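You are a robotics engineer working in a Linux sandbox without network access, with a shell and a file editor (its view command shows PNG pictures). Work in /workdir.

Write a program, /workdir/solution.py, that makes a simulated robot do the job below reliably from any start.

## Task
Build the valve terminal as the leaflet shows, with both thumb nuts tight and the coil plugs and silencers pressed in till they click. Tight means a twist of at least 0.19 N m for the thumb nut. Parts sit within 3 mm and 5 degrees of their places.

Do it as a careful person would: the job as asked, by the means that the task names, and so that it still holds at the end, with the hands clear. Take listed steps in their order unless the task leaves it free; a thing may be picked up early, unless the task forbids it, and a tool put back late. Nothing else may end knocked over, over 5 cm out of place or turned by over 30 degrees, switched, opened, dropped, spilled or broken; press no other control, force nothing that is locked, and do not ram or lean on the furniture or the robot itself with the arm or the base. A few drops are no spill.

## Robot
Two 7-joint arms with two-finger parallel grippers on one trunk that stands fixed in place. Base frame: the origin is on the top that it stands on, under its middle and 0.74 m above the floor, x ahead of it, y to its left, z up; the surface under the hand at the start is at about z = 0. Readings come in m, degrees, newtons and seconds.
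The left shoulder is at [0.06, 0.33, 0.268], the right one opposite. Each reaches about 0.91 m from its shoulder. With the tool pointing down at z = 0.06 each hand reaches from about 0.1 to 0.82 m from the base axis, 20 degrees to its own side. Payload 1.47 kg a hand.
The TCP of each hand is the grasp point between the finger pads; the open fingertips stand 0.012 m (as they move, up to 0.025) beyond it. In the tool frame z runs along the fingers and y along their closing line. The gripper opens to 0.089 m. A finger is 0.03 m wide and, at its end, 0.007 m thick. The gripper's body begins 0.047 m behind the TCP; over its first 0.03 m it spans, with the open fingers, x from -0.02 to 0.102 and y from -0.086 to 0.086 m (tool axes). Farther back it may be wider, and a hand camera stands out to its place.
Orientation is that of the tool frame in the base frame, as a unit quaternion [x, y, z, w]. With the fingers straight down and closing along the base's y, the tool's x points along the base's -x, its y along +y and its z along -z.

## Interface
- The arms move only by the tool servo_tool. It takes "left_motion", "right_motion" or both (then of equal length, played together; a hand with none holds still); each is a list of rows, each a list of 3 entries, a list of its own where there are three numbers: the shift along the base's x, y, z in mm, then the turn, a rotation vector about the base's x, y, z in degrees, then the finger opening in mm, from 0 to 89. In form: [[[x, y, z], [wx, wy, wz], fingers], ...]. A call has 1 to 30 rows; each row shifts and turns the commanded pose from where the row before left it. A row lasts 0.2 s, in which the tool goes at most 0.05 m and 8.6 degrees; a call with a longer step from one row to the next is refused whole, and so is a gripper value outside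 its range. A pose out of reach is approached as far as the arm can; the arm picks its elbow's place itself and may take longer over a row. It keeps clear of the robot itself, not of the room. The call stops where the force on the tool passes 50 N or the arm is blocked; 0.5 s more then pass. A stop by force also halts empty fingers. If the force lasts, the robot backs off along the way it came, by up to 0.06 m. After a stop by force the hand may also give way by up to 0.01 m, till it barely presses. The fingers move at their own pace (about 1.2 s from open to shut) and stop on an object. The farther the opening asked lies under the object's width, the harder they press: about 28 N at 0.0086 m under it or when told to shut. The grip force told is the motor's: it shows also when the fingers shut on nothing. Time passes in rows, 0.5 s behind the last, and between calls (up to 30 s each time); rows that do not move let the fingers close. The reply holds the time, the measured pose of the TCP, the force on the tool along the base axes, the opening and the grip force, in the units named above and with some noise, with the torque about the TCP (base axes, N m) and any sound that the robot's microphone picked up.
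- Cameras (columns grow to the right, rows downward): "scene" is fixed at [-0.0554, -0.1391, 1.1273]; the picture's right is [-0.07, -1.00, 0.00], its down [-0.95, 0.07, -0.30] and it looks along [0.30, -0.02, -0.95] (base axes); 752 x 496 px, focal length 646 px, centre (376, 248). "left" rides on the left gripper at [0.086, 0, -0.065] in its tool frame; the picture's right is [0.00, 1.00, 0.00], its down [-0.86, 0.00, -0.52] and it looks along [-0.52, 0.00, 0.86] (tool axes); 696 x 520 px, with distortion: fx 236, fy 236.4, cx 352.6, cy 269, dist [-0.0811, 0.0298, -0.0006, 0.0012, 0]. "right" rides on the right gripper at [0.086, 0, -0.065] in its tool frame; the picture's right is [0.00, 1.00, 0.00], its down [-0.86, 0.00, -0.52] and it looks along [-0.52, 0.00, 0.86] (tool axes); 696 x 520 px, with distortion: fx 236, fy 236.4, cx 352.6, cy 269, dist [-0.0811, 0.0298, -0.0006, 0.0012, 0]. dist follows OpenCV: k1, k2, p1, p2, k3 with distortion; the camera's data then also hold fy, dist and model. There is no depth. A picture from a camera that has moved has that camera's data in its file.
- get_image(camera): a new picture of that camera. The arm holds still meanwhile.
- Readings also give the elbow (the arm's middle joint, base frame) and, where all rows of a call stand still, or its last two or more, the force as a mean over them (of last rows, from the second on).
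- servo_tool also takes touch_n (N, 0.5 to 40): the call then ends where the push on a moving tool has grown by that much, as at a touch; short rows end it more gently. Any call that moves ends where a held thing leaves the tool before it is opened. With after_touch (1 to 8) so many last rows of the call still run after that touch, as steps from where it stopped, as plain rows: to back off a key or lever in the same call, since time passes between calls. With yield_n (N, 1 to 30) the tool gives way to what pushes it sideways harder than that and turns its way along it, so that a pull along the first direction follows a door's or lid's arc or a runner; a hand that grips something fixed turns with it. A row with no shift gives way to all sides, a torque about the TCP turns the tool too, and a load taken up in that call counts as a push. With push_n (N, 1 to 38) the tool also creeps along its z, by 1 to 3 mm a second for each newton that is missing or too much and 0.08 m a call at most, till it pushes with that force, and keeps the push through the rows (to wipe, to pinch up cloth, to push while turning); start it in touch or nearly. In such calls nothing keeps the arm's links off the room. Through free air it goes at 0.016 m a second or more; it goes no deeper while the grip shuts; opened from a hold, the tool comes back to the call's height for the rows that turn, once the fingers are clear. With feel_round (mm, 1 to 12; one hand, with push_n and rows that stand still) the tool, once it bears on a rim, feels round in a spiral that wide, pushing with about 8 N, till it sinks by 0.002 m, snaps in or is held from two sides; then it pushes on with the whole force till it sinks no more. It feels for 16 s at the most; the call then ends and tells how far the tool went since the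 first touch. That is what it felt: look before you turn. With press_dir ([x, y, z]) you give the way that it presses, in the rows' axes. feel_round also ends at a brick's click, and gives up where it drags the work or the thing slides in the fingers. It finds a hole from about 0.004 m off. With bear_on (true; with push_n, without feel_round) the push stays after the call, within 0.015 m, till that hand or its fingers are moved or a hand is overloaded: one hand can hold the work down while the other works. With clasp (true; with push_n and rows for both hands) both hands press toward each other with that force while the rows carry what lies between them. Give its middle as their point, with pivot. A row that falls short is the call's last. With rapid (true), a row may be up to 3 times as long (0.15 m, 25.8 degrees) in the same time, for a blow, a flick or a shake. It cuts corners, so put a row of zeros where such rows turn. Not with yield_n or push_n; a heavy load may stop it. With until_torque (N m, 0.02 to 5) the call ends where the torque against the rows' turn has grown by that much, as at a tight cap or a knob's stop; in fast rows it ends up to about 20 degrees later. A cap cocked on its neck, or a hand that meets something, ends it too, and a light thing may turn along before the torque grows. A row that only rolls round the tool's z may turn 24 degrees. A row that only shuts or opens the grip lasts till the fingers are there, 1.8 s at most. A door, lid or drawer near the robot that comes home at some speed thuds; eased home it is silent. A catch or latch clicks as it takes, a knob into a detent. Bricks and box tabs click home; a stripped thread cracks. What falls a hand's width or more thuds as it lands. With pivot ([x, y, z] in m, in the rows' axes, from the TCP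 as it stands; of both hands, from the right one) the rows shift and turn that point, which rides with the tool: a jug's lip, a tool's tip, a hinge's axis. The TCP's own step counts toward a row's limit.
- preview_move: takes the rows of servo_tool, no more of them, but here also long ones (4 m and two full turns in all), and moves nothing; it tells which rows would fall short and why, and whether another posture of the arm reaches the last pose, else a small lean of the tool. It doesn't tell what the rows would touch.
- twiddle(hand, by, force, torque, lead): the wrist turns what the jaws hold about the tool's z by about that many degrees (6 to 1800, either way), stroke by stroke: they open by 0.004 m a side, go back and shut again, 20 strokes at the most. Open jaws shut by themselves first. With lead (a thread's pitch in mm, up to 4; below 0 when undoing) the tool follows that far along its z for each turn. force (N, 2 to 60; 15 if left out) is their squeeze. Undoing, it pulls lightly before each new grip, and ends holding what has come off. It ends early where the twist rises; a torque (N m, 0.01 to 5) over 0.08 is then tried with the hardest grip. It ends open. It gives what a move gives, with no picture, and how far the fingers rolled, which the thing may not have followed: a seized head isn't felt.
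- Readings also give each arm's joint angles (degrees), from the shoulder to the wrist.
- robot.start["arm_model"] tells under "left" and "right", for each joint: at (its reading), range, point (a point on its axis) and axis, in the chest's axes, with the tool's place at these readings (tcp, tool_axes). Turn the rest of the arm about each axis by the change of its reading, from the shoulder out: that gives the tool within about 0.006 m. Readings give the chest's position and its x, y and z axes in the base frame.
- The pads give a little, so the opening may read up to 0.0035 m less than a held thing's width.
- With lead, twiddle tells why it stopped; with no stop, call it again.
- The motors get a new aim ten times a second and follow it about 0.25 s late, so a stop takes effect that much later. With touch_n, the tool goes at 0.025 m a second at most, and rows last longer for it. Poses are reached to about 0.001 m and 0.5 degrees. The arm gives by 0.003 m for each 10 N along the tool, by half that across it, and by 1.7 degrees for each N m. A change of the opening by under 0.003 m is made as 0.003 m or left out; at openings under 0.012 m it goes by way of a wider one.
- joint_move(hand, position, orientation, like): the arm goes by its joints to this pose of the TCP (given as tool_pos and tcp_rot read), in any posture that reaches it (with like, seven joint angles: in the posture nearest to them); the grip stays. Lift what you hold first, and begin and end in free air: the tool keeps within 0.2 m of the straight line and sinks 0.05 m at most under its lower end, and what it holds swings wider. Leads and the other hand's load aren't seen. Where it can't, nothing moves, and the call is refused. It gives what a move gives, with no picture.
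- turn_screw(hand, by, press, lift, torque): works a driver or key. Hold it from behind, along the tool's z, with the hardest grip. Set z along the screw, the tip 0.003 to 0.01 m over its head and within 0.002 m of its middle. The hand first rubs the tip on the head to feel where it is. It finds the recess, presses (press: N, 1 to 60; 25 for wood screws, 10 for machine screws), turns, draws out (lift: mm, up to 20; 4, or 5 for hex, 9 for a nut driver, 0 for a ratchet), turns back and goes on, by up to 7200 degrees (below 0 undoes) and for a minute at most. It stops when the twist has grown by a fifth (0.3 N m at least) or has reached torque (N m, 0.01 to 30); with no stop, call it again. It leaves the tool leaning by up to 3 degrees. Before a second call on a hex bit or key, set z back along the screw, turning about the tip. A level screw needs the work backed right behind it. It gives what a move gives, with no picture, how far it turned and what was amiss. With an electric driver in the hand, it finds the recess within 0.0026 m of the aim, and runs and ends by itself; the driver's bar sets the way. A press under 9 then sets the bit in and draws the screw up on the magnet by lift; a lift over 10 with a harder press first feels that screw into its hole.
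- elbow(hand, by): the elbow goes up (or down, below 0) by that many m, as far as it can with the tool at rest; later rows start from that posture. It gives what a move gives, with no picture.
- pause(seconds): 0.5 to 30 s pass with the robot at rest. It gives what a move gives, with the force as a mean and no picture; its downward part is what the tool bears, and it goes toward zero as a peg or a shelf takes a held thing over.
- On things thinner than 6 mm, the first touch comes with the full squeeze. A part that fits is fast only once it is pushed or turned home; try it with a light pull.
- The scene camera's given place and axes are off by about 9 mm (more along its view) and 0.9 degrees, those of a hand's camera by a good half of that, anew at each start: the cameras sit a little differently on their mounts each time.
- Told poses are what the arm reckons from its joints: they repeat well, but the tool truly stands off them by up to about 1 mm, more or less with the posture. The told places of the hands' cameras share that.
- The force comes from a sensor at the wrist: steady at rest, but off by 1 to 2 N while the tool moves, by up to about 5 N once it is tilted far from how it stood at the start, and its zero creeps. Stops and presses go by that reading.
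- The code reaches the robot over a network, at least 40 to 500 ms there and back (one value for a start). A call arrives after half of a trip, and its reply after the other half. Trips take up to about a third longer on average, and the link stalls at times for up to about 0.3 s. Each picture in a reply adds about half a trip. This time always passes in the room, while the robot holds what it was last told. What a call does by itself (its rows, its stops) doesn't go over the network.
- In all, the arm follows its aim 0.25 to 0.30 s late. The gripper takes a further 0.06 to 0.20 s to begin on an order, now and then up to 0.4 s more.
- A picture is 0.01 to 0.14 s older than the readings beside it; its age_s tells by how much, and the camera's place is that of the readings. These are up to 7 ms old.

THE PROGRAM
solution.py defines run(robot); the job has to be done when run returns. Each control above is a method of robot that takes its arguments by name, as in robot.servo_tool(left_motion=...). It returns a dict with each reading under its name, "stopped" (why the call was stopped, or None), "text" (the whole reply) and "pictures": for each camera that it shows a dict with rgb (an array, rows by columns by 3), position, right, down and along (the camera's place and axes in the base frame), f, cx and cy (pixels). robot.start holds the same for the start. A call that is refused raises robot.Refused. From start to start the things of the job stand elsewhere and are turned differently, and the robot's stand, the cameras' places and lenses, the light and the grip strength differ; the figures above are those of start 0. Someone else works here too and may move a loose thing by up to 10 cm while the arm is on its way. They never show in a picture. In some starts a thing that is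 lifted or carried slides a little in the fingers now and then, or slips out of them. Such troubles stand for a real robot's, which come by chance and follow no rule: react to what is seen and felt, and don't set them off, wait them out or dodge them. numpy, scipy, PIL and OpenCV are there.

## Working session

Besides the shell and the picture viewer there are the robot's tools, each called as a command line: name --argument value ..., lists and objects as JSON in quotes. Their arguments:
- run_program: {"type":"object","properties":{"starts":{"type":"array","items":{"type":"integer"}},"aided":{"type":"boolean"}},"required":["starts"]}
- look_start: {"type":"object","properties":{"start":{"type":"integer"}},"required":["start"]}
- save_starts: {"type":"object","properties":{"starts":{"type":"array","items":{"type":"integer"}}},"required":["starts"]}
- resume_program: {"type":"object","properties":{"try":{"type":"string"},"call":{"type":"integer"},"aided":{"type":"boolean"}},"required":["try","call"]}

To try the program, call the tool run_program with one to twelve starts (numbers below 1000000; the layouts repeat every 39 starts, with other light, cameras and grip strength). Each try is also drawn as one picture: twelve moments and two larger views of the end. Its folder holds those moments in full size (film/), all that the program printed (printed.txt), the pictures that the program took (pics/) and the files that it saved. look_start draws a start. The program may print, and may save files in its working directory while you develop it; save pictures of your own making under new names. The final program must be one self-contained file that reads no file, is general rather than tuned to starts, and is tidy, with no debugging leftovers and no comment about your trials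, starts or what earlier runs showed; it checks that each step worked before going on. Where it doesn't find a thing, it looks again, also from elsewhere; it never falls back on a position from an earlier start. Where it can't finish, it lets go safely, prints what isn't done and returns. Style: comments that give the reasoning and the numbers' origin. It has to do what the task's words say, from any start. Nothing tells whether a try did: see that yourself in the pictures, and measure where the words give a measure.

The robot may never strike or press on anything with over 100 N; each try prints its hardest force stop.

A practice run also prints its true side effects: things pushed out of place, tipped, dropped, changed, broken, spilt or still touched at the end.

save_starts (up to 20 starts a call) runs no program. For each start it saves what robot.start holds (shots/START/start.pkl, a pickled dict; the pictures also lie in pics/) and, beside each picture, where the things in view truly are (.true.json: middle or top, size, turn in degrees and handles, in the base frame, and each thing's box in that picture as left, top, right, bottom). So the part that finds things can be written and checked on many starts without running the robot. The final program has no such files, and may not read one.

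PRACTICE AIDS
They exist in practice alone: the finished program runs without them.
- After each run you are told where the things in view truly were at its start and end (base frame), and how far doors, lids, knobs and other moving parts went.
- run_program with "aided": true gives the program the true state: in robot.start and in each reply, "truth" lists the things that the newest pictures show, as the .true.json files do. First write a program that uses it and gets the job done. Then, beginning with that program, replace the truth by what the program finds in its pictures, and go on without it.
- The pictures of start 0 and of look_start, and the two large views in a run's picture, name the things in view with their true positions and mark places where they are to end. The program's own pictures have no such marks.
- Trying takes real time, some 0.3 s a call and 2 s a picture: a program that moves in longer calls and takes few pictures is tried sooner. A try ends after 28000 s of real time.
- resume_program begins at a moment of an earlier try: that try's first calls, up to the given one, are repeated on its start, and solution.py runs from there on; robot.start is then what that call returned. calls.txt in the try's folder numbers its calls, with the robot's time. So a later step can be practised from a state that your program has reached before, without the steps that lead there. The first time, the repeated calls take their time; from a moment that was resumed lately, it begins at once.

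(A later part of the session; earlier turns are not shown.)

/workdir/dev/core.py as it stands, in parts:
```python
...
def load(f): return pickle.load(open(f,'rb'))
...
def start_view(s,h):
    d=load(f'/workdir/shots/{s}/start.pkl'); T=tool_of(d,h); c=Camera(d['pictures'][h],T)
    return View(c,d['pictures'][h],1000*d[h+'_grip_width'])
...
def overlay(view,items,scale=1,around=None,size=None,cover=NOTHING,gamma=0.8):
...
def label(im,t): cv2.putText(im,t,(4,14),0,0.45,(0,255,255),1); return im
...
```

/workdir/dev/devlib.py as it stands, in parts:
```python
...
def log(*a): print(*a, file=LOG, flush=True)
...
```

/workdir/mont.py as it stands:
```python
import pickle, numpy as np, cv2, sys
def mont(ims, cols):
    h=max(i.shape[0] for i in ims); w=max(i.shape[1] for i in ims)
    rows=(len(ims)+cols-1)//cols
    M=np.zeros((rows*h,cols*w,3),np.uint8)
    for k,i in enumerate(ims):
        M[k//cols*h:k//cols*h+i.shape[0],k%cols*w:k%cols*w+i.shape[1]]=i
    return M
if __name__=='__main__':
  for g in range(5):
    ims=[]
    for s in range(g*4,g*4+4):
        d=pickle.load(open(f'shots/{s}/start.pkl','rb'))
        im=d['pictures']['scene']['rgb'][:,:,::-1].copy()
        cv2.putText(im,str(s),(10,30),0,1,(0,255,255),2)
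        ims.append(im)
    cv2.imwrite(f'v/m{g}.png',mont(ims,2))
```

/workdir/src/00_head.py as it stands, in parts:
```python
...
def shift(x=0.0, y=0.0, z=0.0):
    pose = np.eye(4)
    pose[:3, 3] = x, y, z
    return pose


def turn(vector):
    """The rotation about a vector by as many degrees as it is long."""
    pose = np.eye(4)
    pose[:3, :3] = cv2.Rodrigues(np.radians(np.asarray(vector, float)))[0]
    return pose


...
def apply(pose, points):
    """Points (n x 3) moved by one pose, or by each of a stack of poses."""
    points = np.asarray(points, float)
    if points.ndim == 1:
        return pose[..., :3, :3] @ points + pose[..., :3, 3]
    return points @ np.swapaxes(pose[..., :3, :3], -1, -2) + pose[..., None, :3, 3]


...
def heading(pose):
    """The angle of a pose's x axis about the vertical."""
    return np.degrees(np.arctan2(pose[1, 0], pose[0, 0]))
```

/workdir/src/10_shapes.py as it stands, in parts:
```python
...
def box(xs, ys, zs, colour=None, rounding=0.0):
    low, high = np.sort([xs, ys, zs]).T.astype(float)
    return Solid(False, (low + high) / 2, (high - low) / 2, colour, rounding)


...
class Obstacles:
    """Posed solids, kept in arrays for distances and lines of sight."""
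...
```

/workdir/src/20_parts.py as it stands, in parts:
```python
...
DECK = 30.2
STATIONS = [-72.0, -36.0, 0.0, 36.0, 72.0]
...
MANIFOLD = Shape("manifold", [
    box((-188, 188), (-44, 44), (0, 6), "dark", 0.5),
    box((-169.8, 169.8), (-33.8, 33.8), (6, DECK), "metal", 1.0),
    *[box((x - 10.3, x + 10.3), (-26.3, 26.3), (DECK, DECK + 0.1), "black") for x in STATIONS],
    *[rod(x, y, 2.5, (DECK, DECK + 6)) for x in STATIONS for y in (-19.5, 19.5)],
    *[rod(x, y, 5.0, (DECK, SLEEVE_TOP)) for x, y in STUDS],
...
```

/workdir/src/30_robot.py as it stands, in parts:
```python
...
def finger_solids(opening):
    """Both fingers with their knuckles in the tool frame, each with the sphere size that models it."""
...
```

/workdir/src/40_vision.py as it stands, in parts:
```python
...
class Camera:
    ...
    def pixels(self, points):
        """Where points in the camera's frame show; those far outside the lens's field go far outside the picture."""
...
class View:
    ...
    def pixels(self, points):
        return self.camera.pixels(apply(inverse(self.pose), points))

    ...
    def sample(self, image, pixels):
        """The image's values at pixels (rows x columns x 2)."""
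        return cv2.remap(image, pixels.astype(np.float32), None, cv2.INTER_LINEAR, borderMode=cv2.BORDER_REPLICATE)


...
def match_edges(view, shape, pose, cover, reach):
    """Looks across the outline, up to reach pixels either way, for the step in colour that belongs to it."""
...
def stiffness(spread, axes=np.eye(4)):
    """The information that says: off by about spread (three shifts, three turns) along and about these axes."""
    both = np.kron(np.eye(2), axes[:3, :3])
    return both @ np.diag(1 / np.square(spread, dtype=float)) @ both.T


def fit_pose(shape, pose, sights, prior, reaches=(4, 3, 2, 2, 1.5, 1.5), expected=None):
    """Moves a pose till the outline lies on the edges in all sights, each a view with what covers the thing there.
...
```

View /workdir/v/out.png

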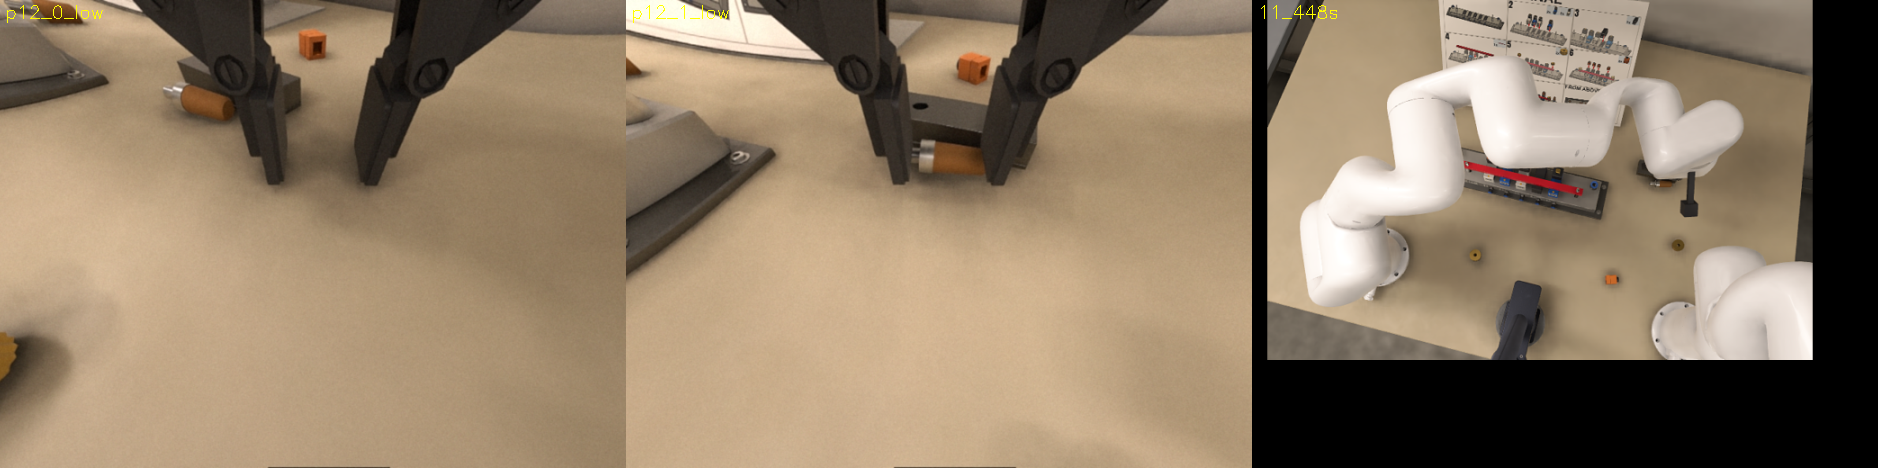

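```bash
cd /workdir; python - <<'EOF'
import sys; sys.path.insert(0,'dev')
from core import *
ims=[label(cv2.resize(np.ascontiguousarray(load(f'shots/{s}/start.pkl')['pictures']['scene']['rgb'][:,:,::-1]),None,fx=0.53,fy=0.53,interpolation=cv2.INTER_AREA),str(s)) for s in range(20)]
cv2.imwrite('v/out.png',mont(ims,5))
ims=[label(cv2.rotate(cv2.resize(np.ascontiguousarray(load(f'shots/{s}/start.pkl')['pictures'][h]['rgb'][:,:,::-1]),None,fx=0.36,fy=0.36,interpolation=cv2.INTER_AREA),cv2.ROTATE_180),str(s)+h[0]) for s in range(20) for h in ('left','right')]
cv2.imwrite('v/a.png',mont(ims,8))
EOF
```

```text
(no output)
```

View /workdir/v/out.png

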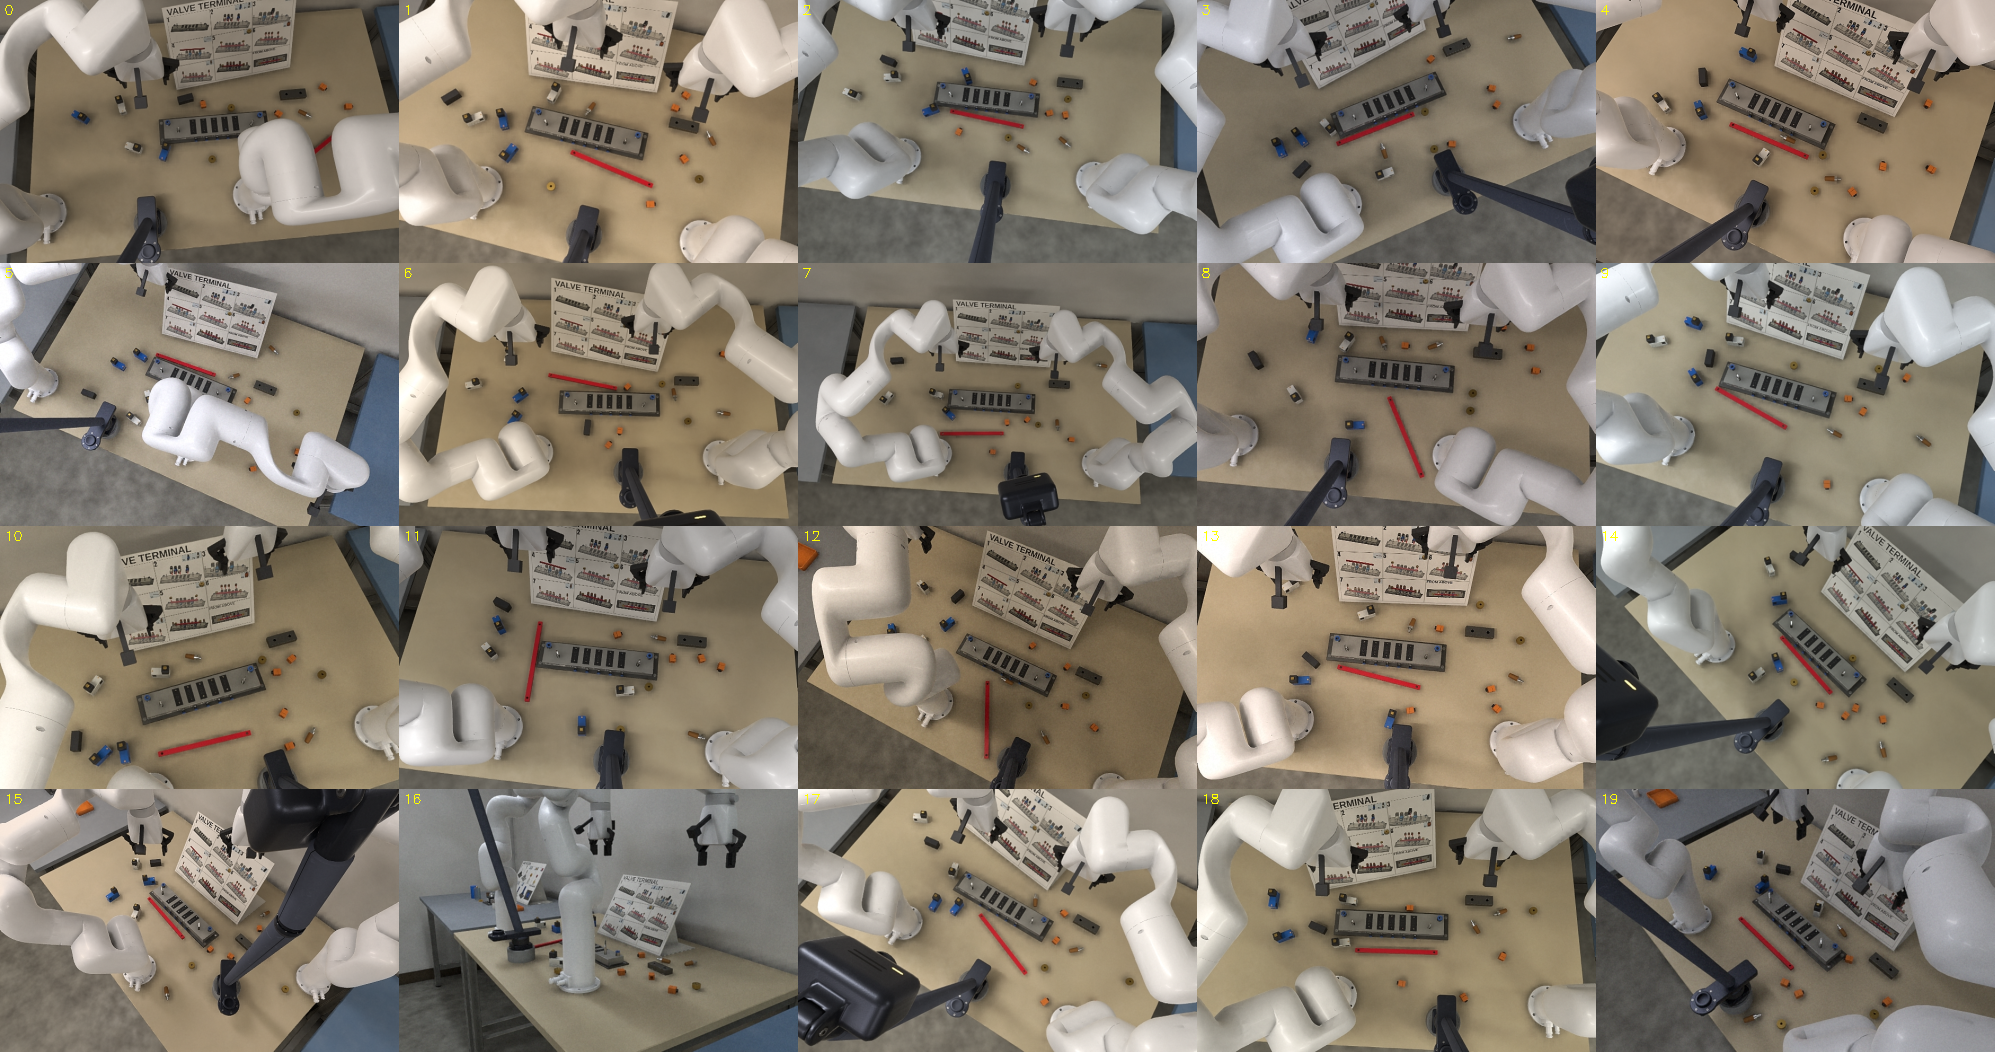

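View /workdir/v/a.png

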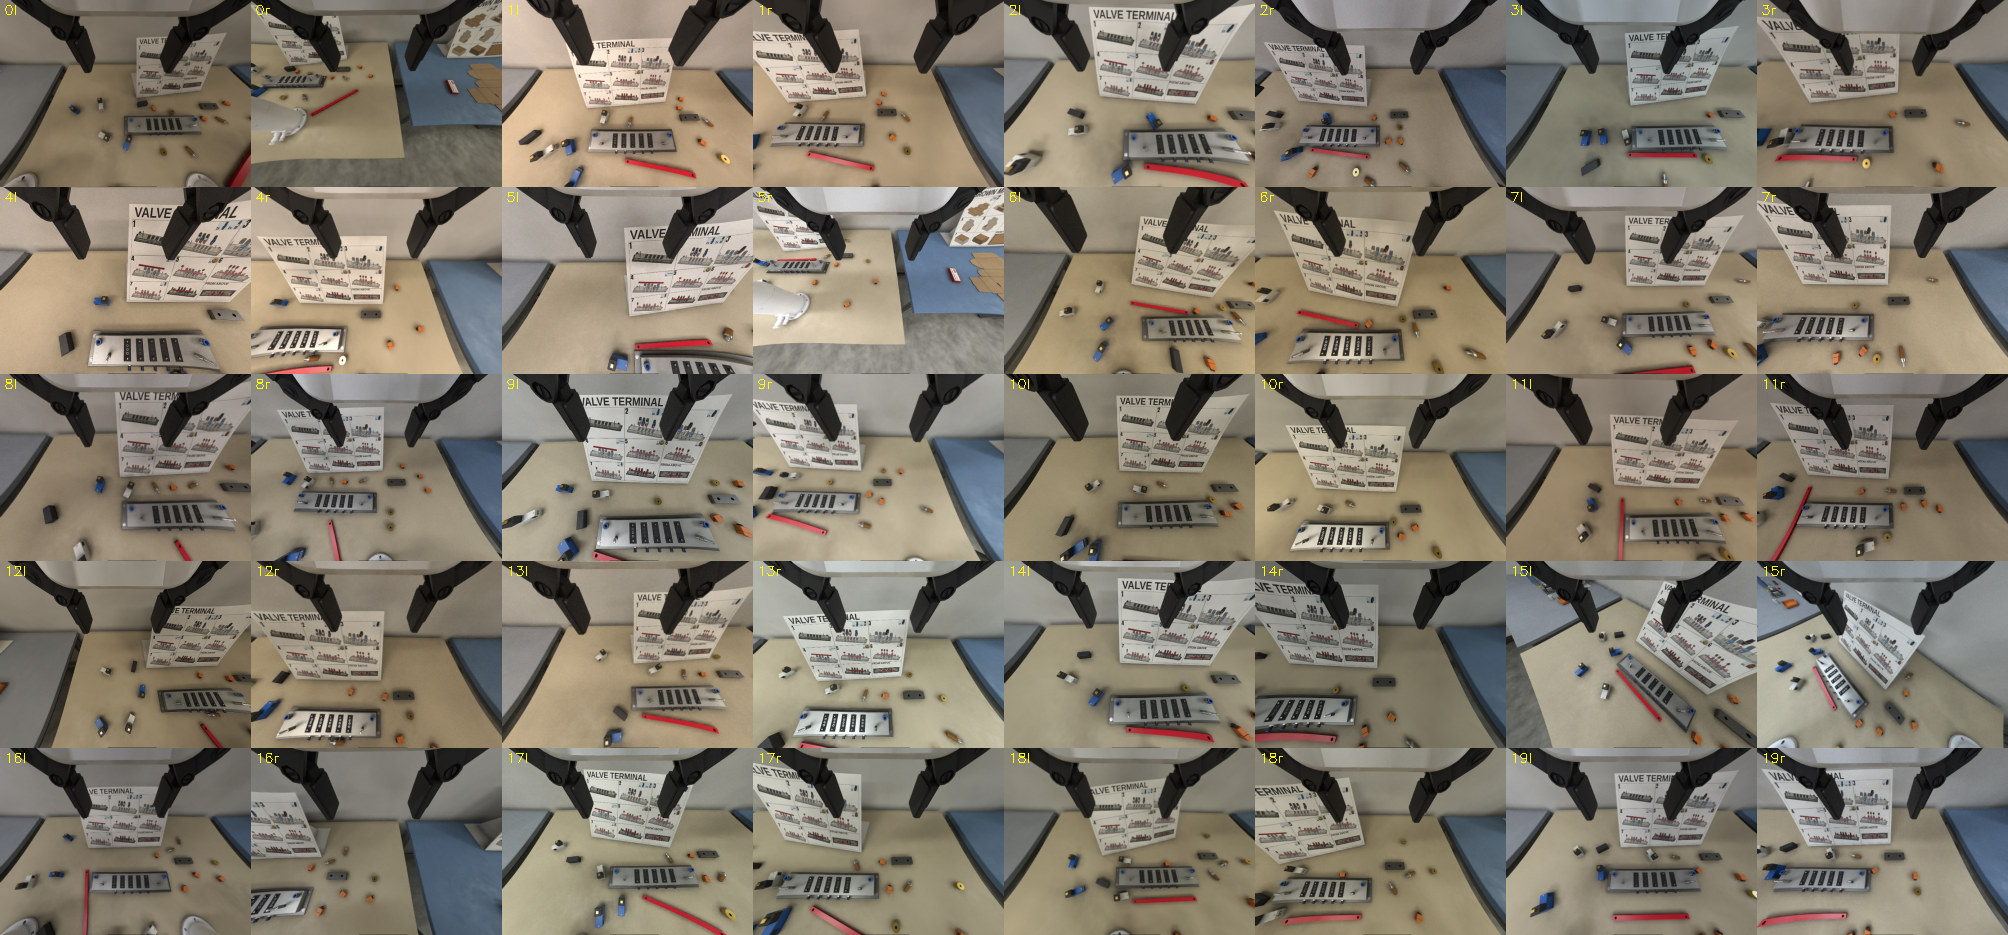

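```bash
cd /workdir; cat > dev/fm.py <<'EOF'
from core import *
def hand_cover(view,grown):
    solids=[s for s,_ in finger_solids(view.opening)]+[box((-26,26),(-90,90),(-100,-40))]
    return [(view.tool,s._replace(half=s.half+grown)) for s in solids]
def spot_manifold(view):
    cell,half=2.5,560
    steps=np.arange(-half,half+1,cell); centre=np.array([330.,0,0])
    grid=np.stack([*np.meshgrid(steps,steps),np.full((len(steps),)*2,DECK)],-1)+centre
    light=np.log(view.rgb.mean(2)+5)
    top=view.sample(light,view.pixels(grid.reshape(-1,3)).reshape(grid.shape[:2]+(2,)))
    def pattern(scale):
        xs,ys=np.meshgrid(np.arange(-40,41)*cell/scale,np.arange(-12,13)*cell/scale)
        inside=np.minimum(10.3-np.abs(xs[...,None]-STATIONS).min(-1),26.3-np.abs(ys))
        return np.clip(-inside/cell,-0.5,0.5).astype(np.float32)
    best=(-1,)
    for yaw in range(-180,0,3):
        spin=cv2.getRotationMatrix2D((half/cell,half/cell),yaw,1)
        turned=cv2.warpAffine(top,spin,top.shape)
        for scale in (0.94,1,1.06):
            _,score,_,at=cv2.minMaxLoc(cv2.matchTemplate(turned,pattern(scale),cv2.TM_CCOEFF_NORMED))
            if score>best[0]: best=(score,yaw,scale,at)
    score,yaw,scale,at=best
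    pose=shift(*centre)@turn(yaw*Z)@shift((at[0]+40)*cell-half,(at[1]+12)*cell-half,0)
    deck=apply(pose,DECK*Z)
    return score,shift(*((view.eye-deck)*(1-1/scale)))@pose
if __name__=='__main__':
    ims=[]; out={}
    for s in range(20):
        for h in ('left','right'):
            v=start_view(s,h); t0=time.time(); score,p=spot_manifold(v); t1=time.time()
            cover=Obstacles(hand_cover(v,15))
            p2=fit_pose(MANIFOLD,p,[(v,cover)],stiffness((20,20,20,0.7,0.7,5)),(3,3,3,2.5,2,2,1.5,1.5))
            m=match_edges(v,MANIFOLD,p2,cover,1.5)
            print(s,h,round(score,2),p[:3,3],p2[:3,3],round(heading(p2),1),p2[:2,2]*57,len(m.misses),round((m.weights*(np.abs(m.misses)<0.6)).mean(),2),round(t1-t0,2),round(time.time()-t1,2))
            out[s,h]=p2
            ims.append(label(overlay(v,[(MANIFOLD,p2)],1,p2[:3,3],(380,180)),f'{s}{h[0]} {score:.2f}'))
    cv2.imwrite('v/out.png',mont(ims,5)); pickle.dump(out,open('dev/man.pkl','wb'))
EOF
python dev/fm.py
```

```text
0 left 0.97 [1042.11   16.7   -26.59] [1042.11   16.7   -26.59] -129.0 [0. 0.] 0 nan 1.75 0.15
0 right 1.0 [215.69 730.38 -24.84] [215.69 730.38 -24.84] -30.0 [0. 0.] 0 nan 1.37 0.06
1 left 1.0 [1032.1     8.14  -26.43] [1032.1     8.14  -26.43] -132.0 [0. 0.] 0 nan 1.37 0.07
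1 right 1.0 [365.29 709.37 -24.77] [365.29 709.37 -24.77] -42.0 [0. 0.] 0 nan 1.16 0.07
2 left 1.0 [1037.      1.65  -19.98] [1037.      1.65  -19.98] -129.0 [0. 0.] 0 nan 1.08 0.13
2 right 1.0 [1009.54  164.23  -26.27] [1009.54  164.23  -26.27] -117.0 [0. 0.] 0 nan 2.21 0.15
3 left 1.0 [211.28 670.54 -23.19] [210.55 671.09 -23.36] -32.1 [-0.02  0.01] 512 0.01 2.12 0.09
3 right 1.0 [1024.86   53.46  -20.48] [1024.86   53.46  -20.48] -126.0 [0. 0.] 0 nan 1.13 0.08
4 left 1.0 [1005.76  182.6   -20.2 ] [1005.76  182.6   -20.2 ] -117.0 [0. 0.] 0 nan 1.16 0.07
4 right 1.0 [1020.6    54.54  -25.34] [1020.6    54.54  -25.34] -123.0 [0. 0.] 0 nan 1.13 0.07
5 left 1.0 [1011.01  100.9   -21.64] [1011.01  100.9   -21.64] -123.0 [0. 0.] 0 nan 1.11 0.08
5 right 1.0 [1045.24  141.98  -24.47] [1045.24  141.98  -24.47] -123.0 [0. 0.] 0 nan 1.68 0.07
6 left 1.0 [1020.44   75.24  -25.08] [1020.44   75.24  -25.08] -120.0 [0. 0.] 0 nan 1.36 0.06
6 right 1.0 [1022.06   43.03  -22.14] [1022.06   43.03  -22.14] -126.0 [0. 0.] 0 nan 1.03 0.08
7 left 1.0 [1030.45    2.63  -23.6 ] [1030.45    2.63  -23.6 ] -129.0 [0. 0.] 0 nan 1.07 0.07
7 right 0.96 [365.49 702.63 -21.77] [365.49 702.63 -21.77] -42.0 [0. 0.] 0 nan 1.0 0.06
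8 left 1.0 [276.08 685.2  -20.53] [275.13 684.58 -21.37] -36.0 [-0.  0.] 107 0.05 1.0 0.07
8 right 1.0 [1021.55   69.52  -24.51] [1021.55   69.52  -24.51] -126.0 [0. 0.] 0 nan 1.72 0.09
9 left 1.0 [1027.39   36.6   -21.34] [1027.39   36.6   -21.34] -129.0 [0. 0.] 0 nan 1.7 0.07
9 right 1.0 [1027.88   56.73  -25.03] [1027.88   56.73  -25.03] -129.0 [0. 0.] 0 nan 1.31 0.07
10 left 1.0 [1028.02   21.91  -23.55] [1028.02   21.91  -23.55] -129.0 [0. 0.] 0 nan 1.13 0.06
10 right 1.0 [1018.39   26.99  -25.59] [1018.39   26.99  -25.59] -129.0 [0. 0.] 27 0.0 1.13 0.08
11 left 1.0 [1027.42   -3.66  -24.68] [1027.42   -3.66  -24.68] -132.0 [0. 0.] 0 nan 1.13 0.06
11 right 1.0 [228.5  699.9  -22.99] [228.5  699.9  -22.99] -33.0 [0. 0.] 0 nan 1.18 0.06
12 left 1.0 [982.47  72.91   0.  ] [982.47  72.91   0.  ] -126.0 [0. 0.] 0 nan 1.14 0.07
12 right 1.0 [1021.53   50.51  -25.04] [1021.53   50.51  -25.04] -126.0 [0. 0.] 0 nan 1.19 0.06
13 left 1.0 [235.55 676.48 -24.15] [234.64 677.79 -25.3 ] -32.8 [-0.04 -0.02] 659 0.03 1.12 0.09
13 right 1.0 [1031.41    6.71  -25.47] [1031.41    6.71  -25.47] -132.0 [0. 0.] 0 nan 1.32 0.07
14 left 1.0 [1024.61  -47.5   -20.98] [1024.61  -47.5   -20.98] -132.0 [0. 0.] 0 nan 1.73 0.1
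14 right 1.0 [989.38 -37.12   0.  ] [989.38 -37.12   0.  ] -135.0 [0. 0.] 0 nan 1.65 0.11
15 left 1.0 [1029.47   27.47  -23.31] [1029.47   27.47  -23.31] -123.0 [0. 0.] 0 nan 2.05 0.15
15 right 1.0 [1033.86  -45.49  -26.19] [1033.86  -45.49  -26.19] -135.0 [0. 0.] 0 nan 2.13 0.13
16 left 1.0 [194.95 683.81 -26.56] [195.95 684.29 -24.77] -30.2 [ 0. -0.] 133 0.03 1.88 0.08
16 right 1.0 [1031.65  -62.11  -25.57] [1031.65  -62.11  -25.57] -138.0 [0. 0.] 0 nan 1.27 0.15
17 left 1.0 [348.4  730.81 -23.44] [348.04 732.76 -24.52] -42.8 [ 0.04 -0.08] 586 0.08 1.31 0.09
17 right 1.0 [987.64 -50.4    0.  ] [987.64 -50.4    0.  ] -138.0 [0. 0.] 0 nan 1.38 0.07
18 left 1.0 [1007.2   164.17  -24.84] [1007.2   164.17  -24.84] -114.0 [0. 0.] 0 nan 0.9 0.05
18 right 1.0 [298.94 690.69 -23.83] [299.92 692.09 -21.61] -35.7 [-0.01  0.  ] 73 0.0 0.96 0.06
19 left 1.0 [1020.95    3.16  -22.93] [1020.95    3.16  -22.93] -126.0 [0. 0.] 0 nan 0.91 0.05
19 right 1.0 [1012.79  165.2   -22.3 ] [1012.79  165.2   -22.3 ] -117.0 [0. 0.] 0 nan 1.92 0.15/workdir/dev/fm.py:34: RuntimeWarning: Mean of empty slice.
  print(s,h,round(score,2),p[:3,3],p2[:3,3],round(heading(p2),1),p2[:2,2]*57,len(m.misses),round((m.weights*(np.abs(m.misses)<0.6)).mean(),2),round(t1-t0,2),round(time.time()-t1,2))
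numpy/_core/_methods.py:144: RuntimeWarning: invalid value encountered in scalar divide
  ret = ret.dtype.type(ret / rcount)
```

View /workdir/v/out.png

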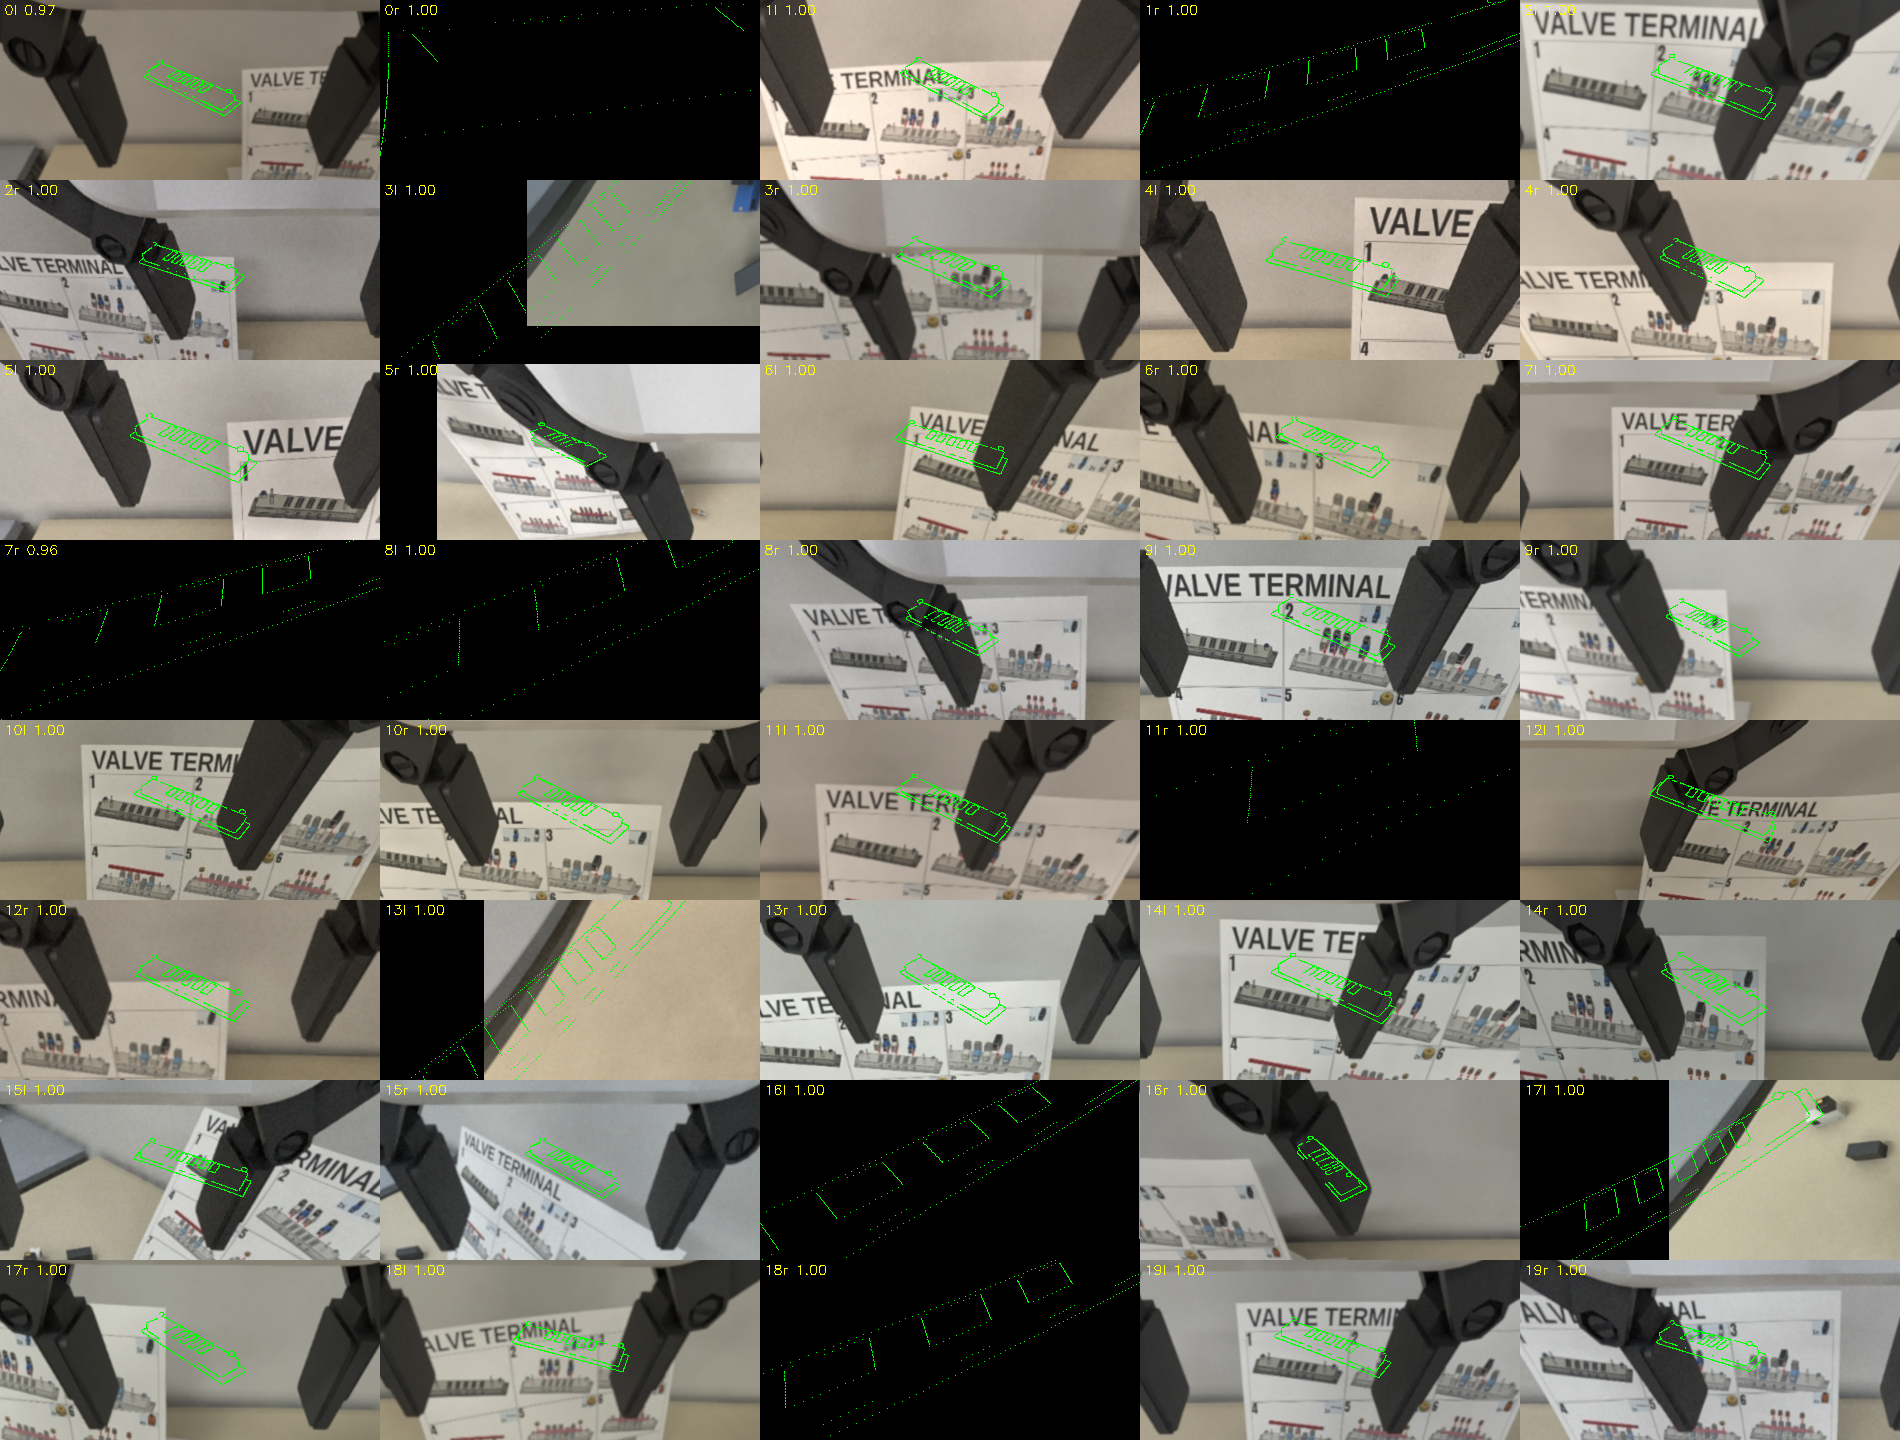

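```bash
cd /workdir; python - <<'EOF'
s=open('dev/fm.py').read()
s=s.replace("return np.clip(-inside/cell,-0.5,0.5).astype(np.float32)","p=np.clip(-inside/cell,-0.5,0.5).astype(np.float32); p-=p.mean(); return p/(p*p).sum()")
s=s.replace("turned=cv2.warpAffine(top,spin,top.shape)","turned=cv2.warpAffine(top,spin,top.shape,borderMode=cv2.BORDER_REPLICATE)").replace("cv2.TM_CCOEFF_NORMED","cv2.TM_CCORR").replace("np.arange(-12,13)","np.arange(-9,10)").replace("at[1]+12","at[1]+9")
s=s.replace("for scale in (0.94,1,1.06):","for scale in (1,):").replace("    score,yaw,scale,at=best\n","""    for yaw in best[1]+np.arange(-2,3):
        turned=cv2.warpAffine(top,cv2.getRotationMatrix2D((half/cell,half/cell),float(yaw),1),top.shape,borderMode=cv2.BORDER_REPLICATE)
        for scale in np.arange(0.91,1.1,0.02):
            _,score,_,at=cv2.minMaxLoc(cv2.matchTemplate(turned,pattern(scale),cv2.TM_CCORR))
            if score>best[0]: best=(score,yaw,scale,at)
    score,yaw,scale,at=best
""")
s=s.replace("    return score,shift(*((view.eye-deck)*(1-1/scale)))@pose","""    pose=shift(*((view.eye-deck)*(1-1/scale)))@pose
    return score,pose""").replace("(3,3,3,2.5,2,2,1.5,1.5)","(4,4,3,3,3,2.5,2,2,1.5,1.5)")
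open('dev/fm.py','w').write(s)
EOF
python dev/fm.py
```

```text
0 left 0.93 [ 294.36 -233.14    4.12] [ 296.86 -235.13    1.76] -90.2 [-0.99 -0.16] 1149 0.8 0.93 0.23
0 right 0.83 [ 304.66 -214.54  -12.03] [ 297.83 -224.57   -3.6 ] -89.4 [0.27 0.43] 704 0.85 0.69 0.2
1 left 0.97 [290.12  65.82  12.06] [292.93  65.88  16.83] -90.1 [-0.59 -0.31] 1225 0.88 0.77 0.13
1 right 1.02 [286.87  70.24  11.3 ] [289.18  71.22  10.22] -90.2 [-0.53 -0.22] 1190 0.9 0.59 0.14
2 left 0.94 [292.86  75.15   9.12] [293.17  75.01   8.37] -90.4 [-0.49 -0.14] 1187 0.81 0.57 0.12
2 right 1.12 [305.56  65.54 -12.73] [307.4   64.49 -11.99] -89.7 [-1.27  0.63] 1199 0.93 0.62 0.13
3 left 1.0 [302.83  69.08 -11.24] [303.04  71.96  -6.28] -90.0 [-1.2  -0.24] 1192 0.88 0.6 0.12
3 right 1.02 [305.15  66.68  -9.92] [306.6   68.36 -13.64] -90.1 [-0.48 -0.28] 1171 0.92 0.47 0.12
4 left 1.03 [296.61  69.96   9.22] [295.34  69.93   5.71] -90.2 [0.16 0.2 ] 1203 0.43 0.68 0.11
4 right 0.98 [300.43  66.94   3.93] [301.    67.98   3.72] -89.9 [-0.18  0.49] 1094 0.72 0.45 0.12
5 left 0.6 [ 306.81 -241.71  -10.49] [ 308.7  -239.83   -6.66] -90.1 [-0.76 -0.24] 661 0.35 0.42 0.09
5 right 0.86 [ 307.26 -227.43  -11.85] [ 308.14 -229.35  -10.48] -90.6 [0.34 0.27] 671 0.97 0.39 0.1
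6 left 0.96 [237.68  74.97  11.44] [239.52  78.29  16.28] -90.2 [-0.36 -0.76] 1188 0.79 0.58 0.2
6 right 1.05 [250.54  68.96   3.43] [250.77  69.41   3.57] -89.7 [0.08 0.04] 1203 0.68 0.61 0.24
7 left 0.95 [295.  122.5   0. ] [296.38 122.16  -0.88] -89.3 [-0.8  -0.42] 1172 0.86 0.8 0.23
7 right 1.02 [294.99 122.83   3.38] [296.03 121.26   4.33] -89.7 [-0.61  0.06] 1188 0.89 0.63 0.24
8 left 0.98 [ 302.5 -135.     0. ] [ 302.5  -134.6     0.13] -90.0 [-1.33 -0.26] 1190 0.8 0.53 0.1
8 right 1.02 [ 311.54 -129.62  -11.88] [ 311.83 -128.3   -13.4 ] -90.4 [-1.43 -0.14] 1147 0.88 0.41 0.1
9 left 1.03 [298.95  67.83   9.74] [296.54  67.86   9.95] -89.8 [1.07 0.86] 1204 0.77 0.47 0.11
9 right 0.91 [299.55  74.83   3.88] [302.18  73.37   7.18] -90.4 [-1.15 -0.28] 1136 0.88 0.39 0.1
10 left 1.01 [297.2  119.94  17.57] [294.94 120.42  18.69] -89.8 [-1.47  0.01] 1173 0.86 0.41 0.11
10 right 1.15 [302.81 121.91 -12.4 ] [303.51 120.48  -6.6 ] -90.3 [0.01 0.32] 1203 0.73 0.87 0.27
11 left 0.97 [292.97  79.18   3.83] [292.58  78.31   2.2 ] -90.5 [ 0.06 -0.5 ] 1195 0.78 0.87 0.24
11 right 1.1 [297.48  66.74 -11.14] [297.56  64.14  -4.99] -90.3 [-0.58  0.5 ] 1178 0.92 0.86 0.22
12 left 1.05 [315.05 177.05 -12.37] [316.05 175.72 -14.2 ] -89.1 [-0.77 -0.64] 1167 0.89 0.76 0.2
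12 right 1.04 [305.71 170.86   3.88] [305.15 172.96   0.57] -90.5 [-0.25  0.21] 1200 0.63 0.7 0.21
13 left 0.94 [292.38  69.62   3.75] [293.4   70.5    6.67] -89.9 [-0.84  0.02] 1192 0.81 0.78 0.22
13 right 1.11 [300.   67.5   0. ] [300.03  67.62  -0.37] -90.2 [0.1  0.42] 1204 0.74 0.74 0.24
14 left 0.98 [312.28  71.28  -3.32] [311.67  72.03  -0.86] -89.5 [-0.48 -0.92] 1172 0.79 0.75 0.12
14 right 1.09 [302.77  69.78   3.33] [304.54  67.81   4.25] -90.2 [-0.62  0.17] 1051 0.88 0.44 0.12
15 left 0.97 [335.41 191.49 -11.29] [333.79 192.96  -4.38] -134.5 [ 0.56 -0.83] 1032 0.91 0.73 0.24
15 right 0.91 [329.34 197.56 -12.69] [329.22 194.85  -8.65] -134.9 [-0.03 -0.22] 1194 0.61 0.55 0.1
16 left 0.98 [255.79 -80.88 -12.87] [256.32 -80.55  -2.28] -90.2 [-0.88  0.52] 1227 0.88 0.4 0.1
16 right 0.53 [ 858.16 -164.18  -39.62] [ 858.16 -164.18  -39.62] -88.0 [0. 0.] 0 nan 0.43 0.15
17 left 0.95 [299.59  71.15   3.64] [301.01  69.9    2.56] -89.9 [-0.61  0.02] 1158 0.89 0.76 0.1
17 right 1.05 [297.42  70.69   3.45] [300.    70.52   2.11] -89.8 [-0.77 -0.2 ] 1189 0.91 0.49 0.1
18 left 0.91 [306.36 170.94 -12.04] [305.76 175.05  -1.76] -90.0 [-0.57 -0.68] 1156 0.82 0.46 0.12
18 right 1.07 [297.5 172.5   0. ] [297.95 174.    -1.92] -89.8 [-0.49 -0.44] 1194 0.84 0.45 0.1
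19 left 0.93 [297.23  70.93   3.56] [299.74  69.21   1.23] -90.1 [-1.12  0.08] 1180 0.84 0.4 0.1
19 right 1.01 [303.41  82.06 -10.81] [304.89  77.41  -3.64] -89.7 [-1.09  0.13] 1188 0.87 0.62 0.12/workdir/dev/fm.py:40: RuntimeWarning: Mean of empty slice.
  print(s,h,round(score,2),p[:3,3],p2[:3,3],round(heading(p2),1),p2[:2,2]*57,len(m.misses),round((m.weights*(np.abs(m.misses)<0.6)).mean(),2),round(t1-t0,2),round(time.time()-t1,2))
numpy/_core/_methods.py:144: RuntimeWarning: invalid value encountered in scalar divide
  ret = ret.dtype.type(ret / rcount)
```

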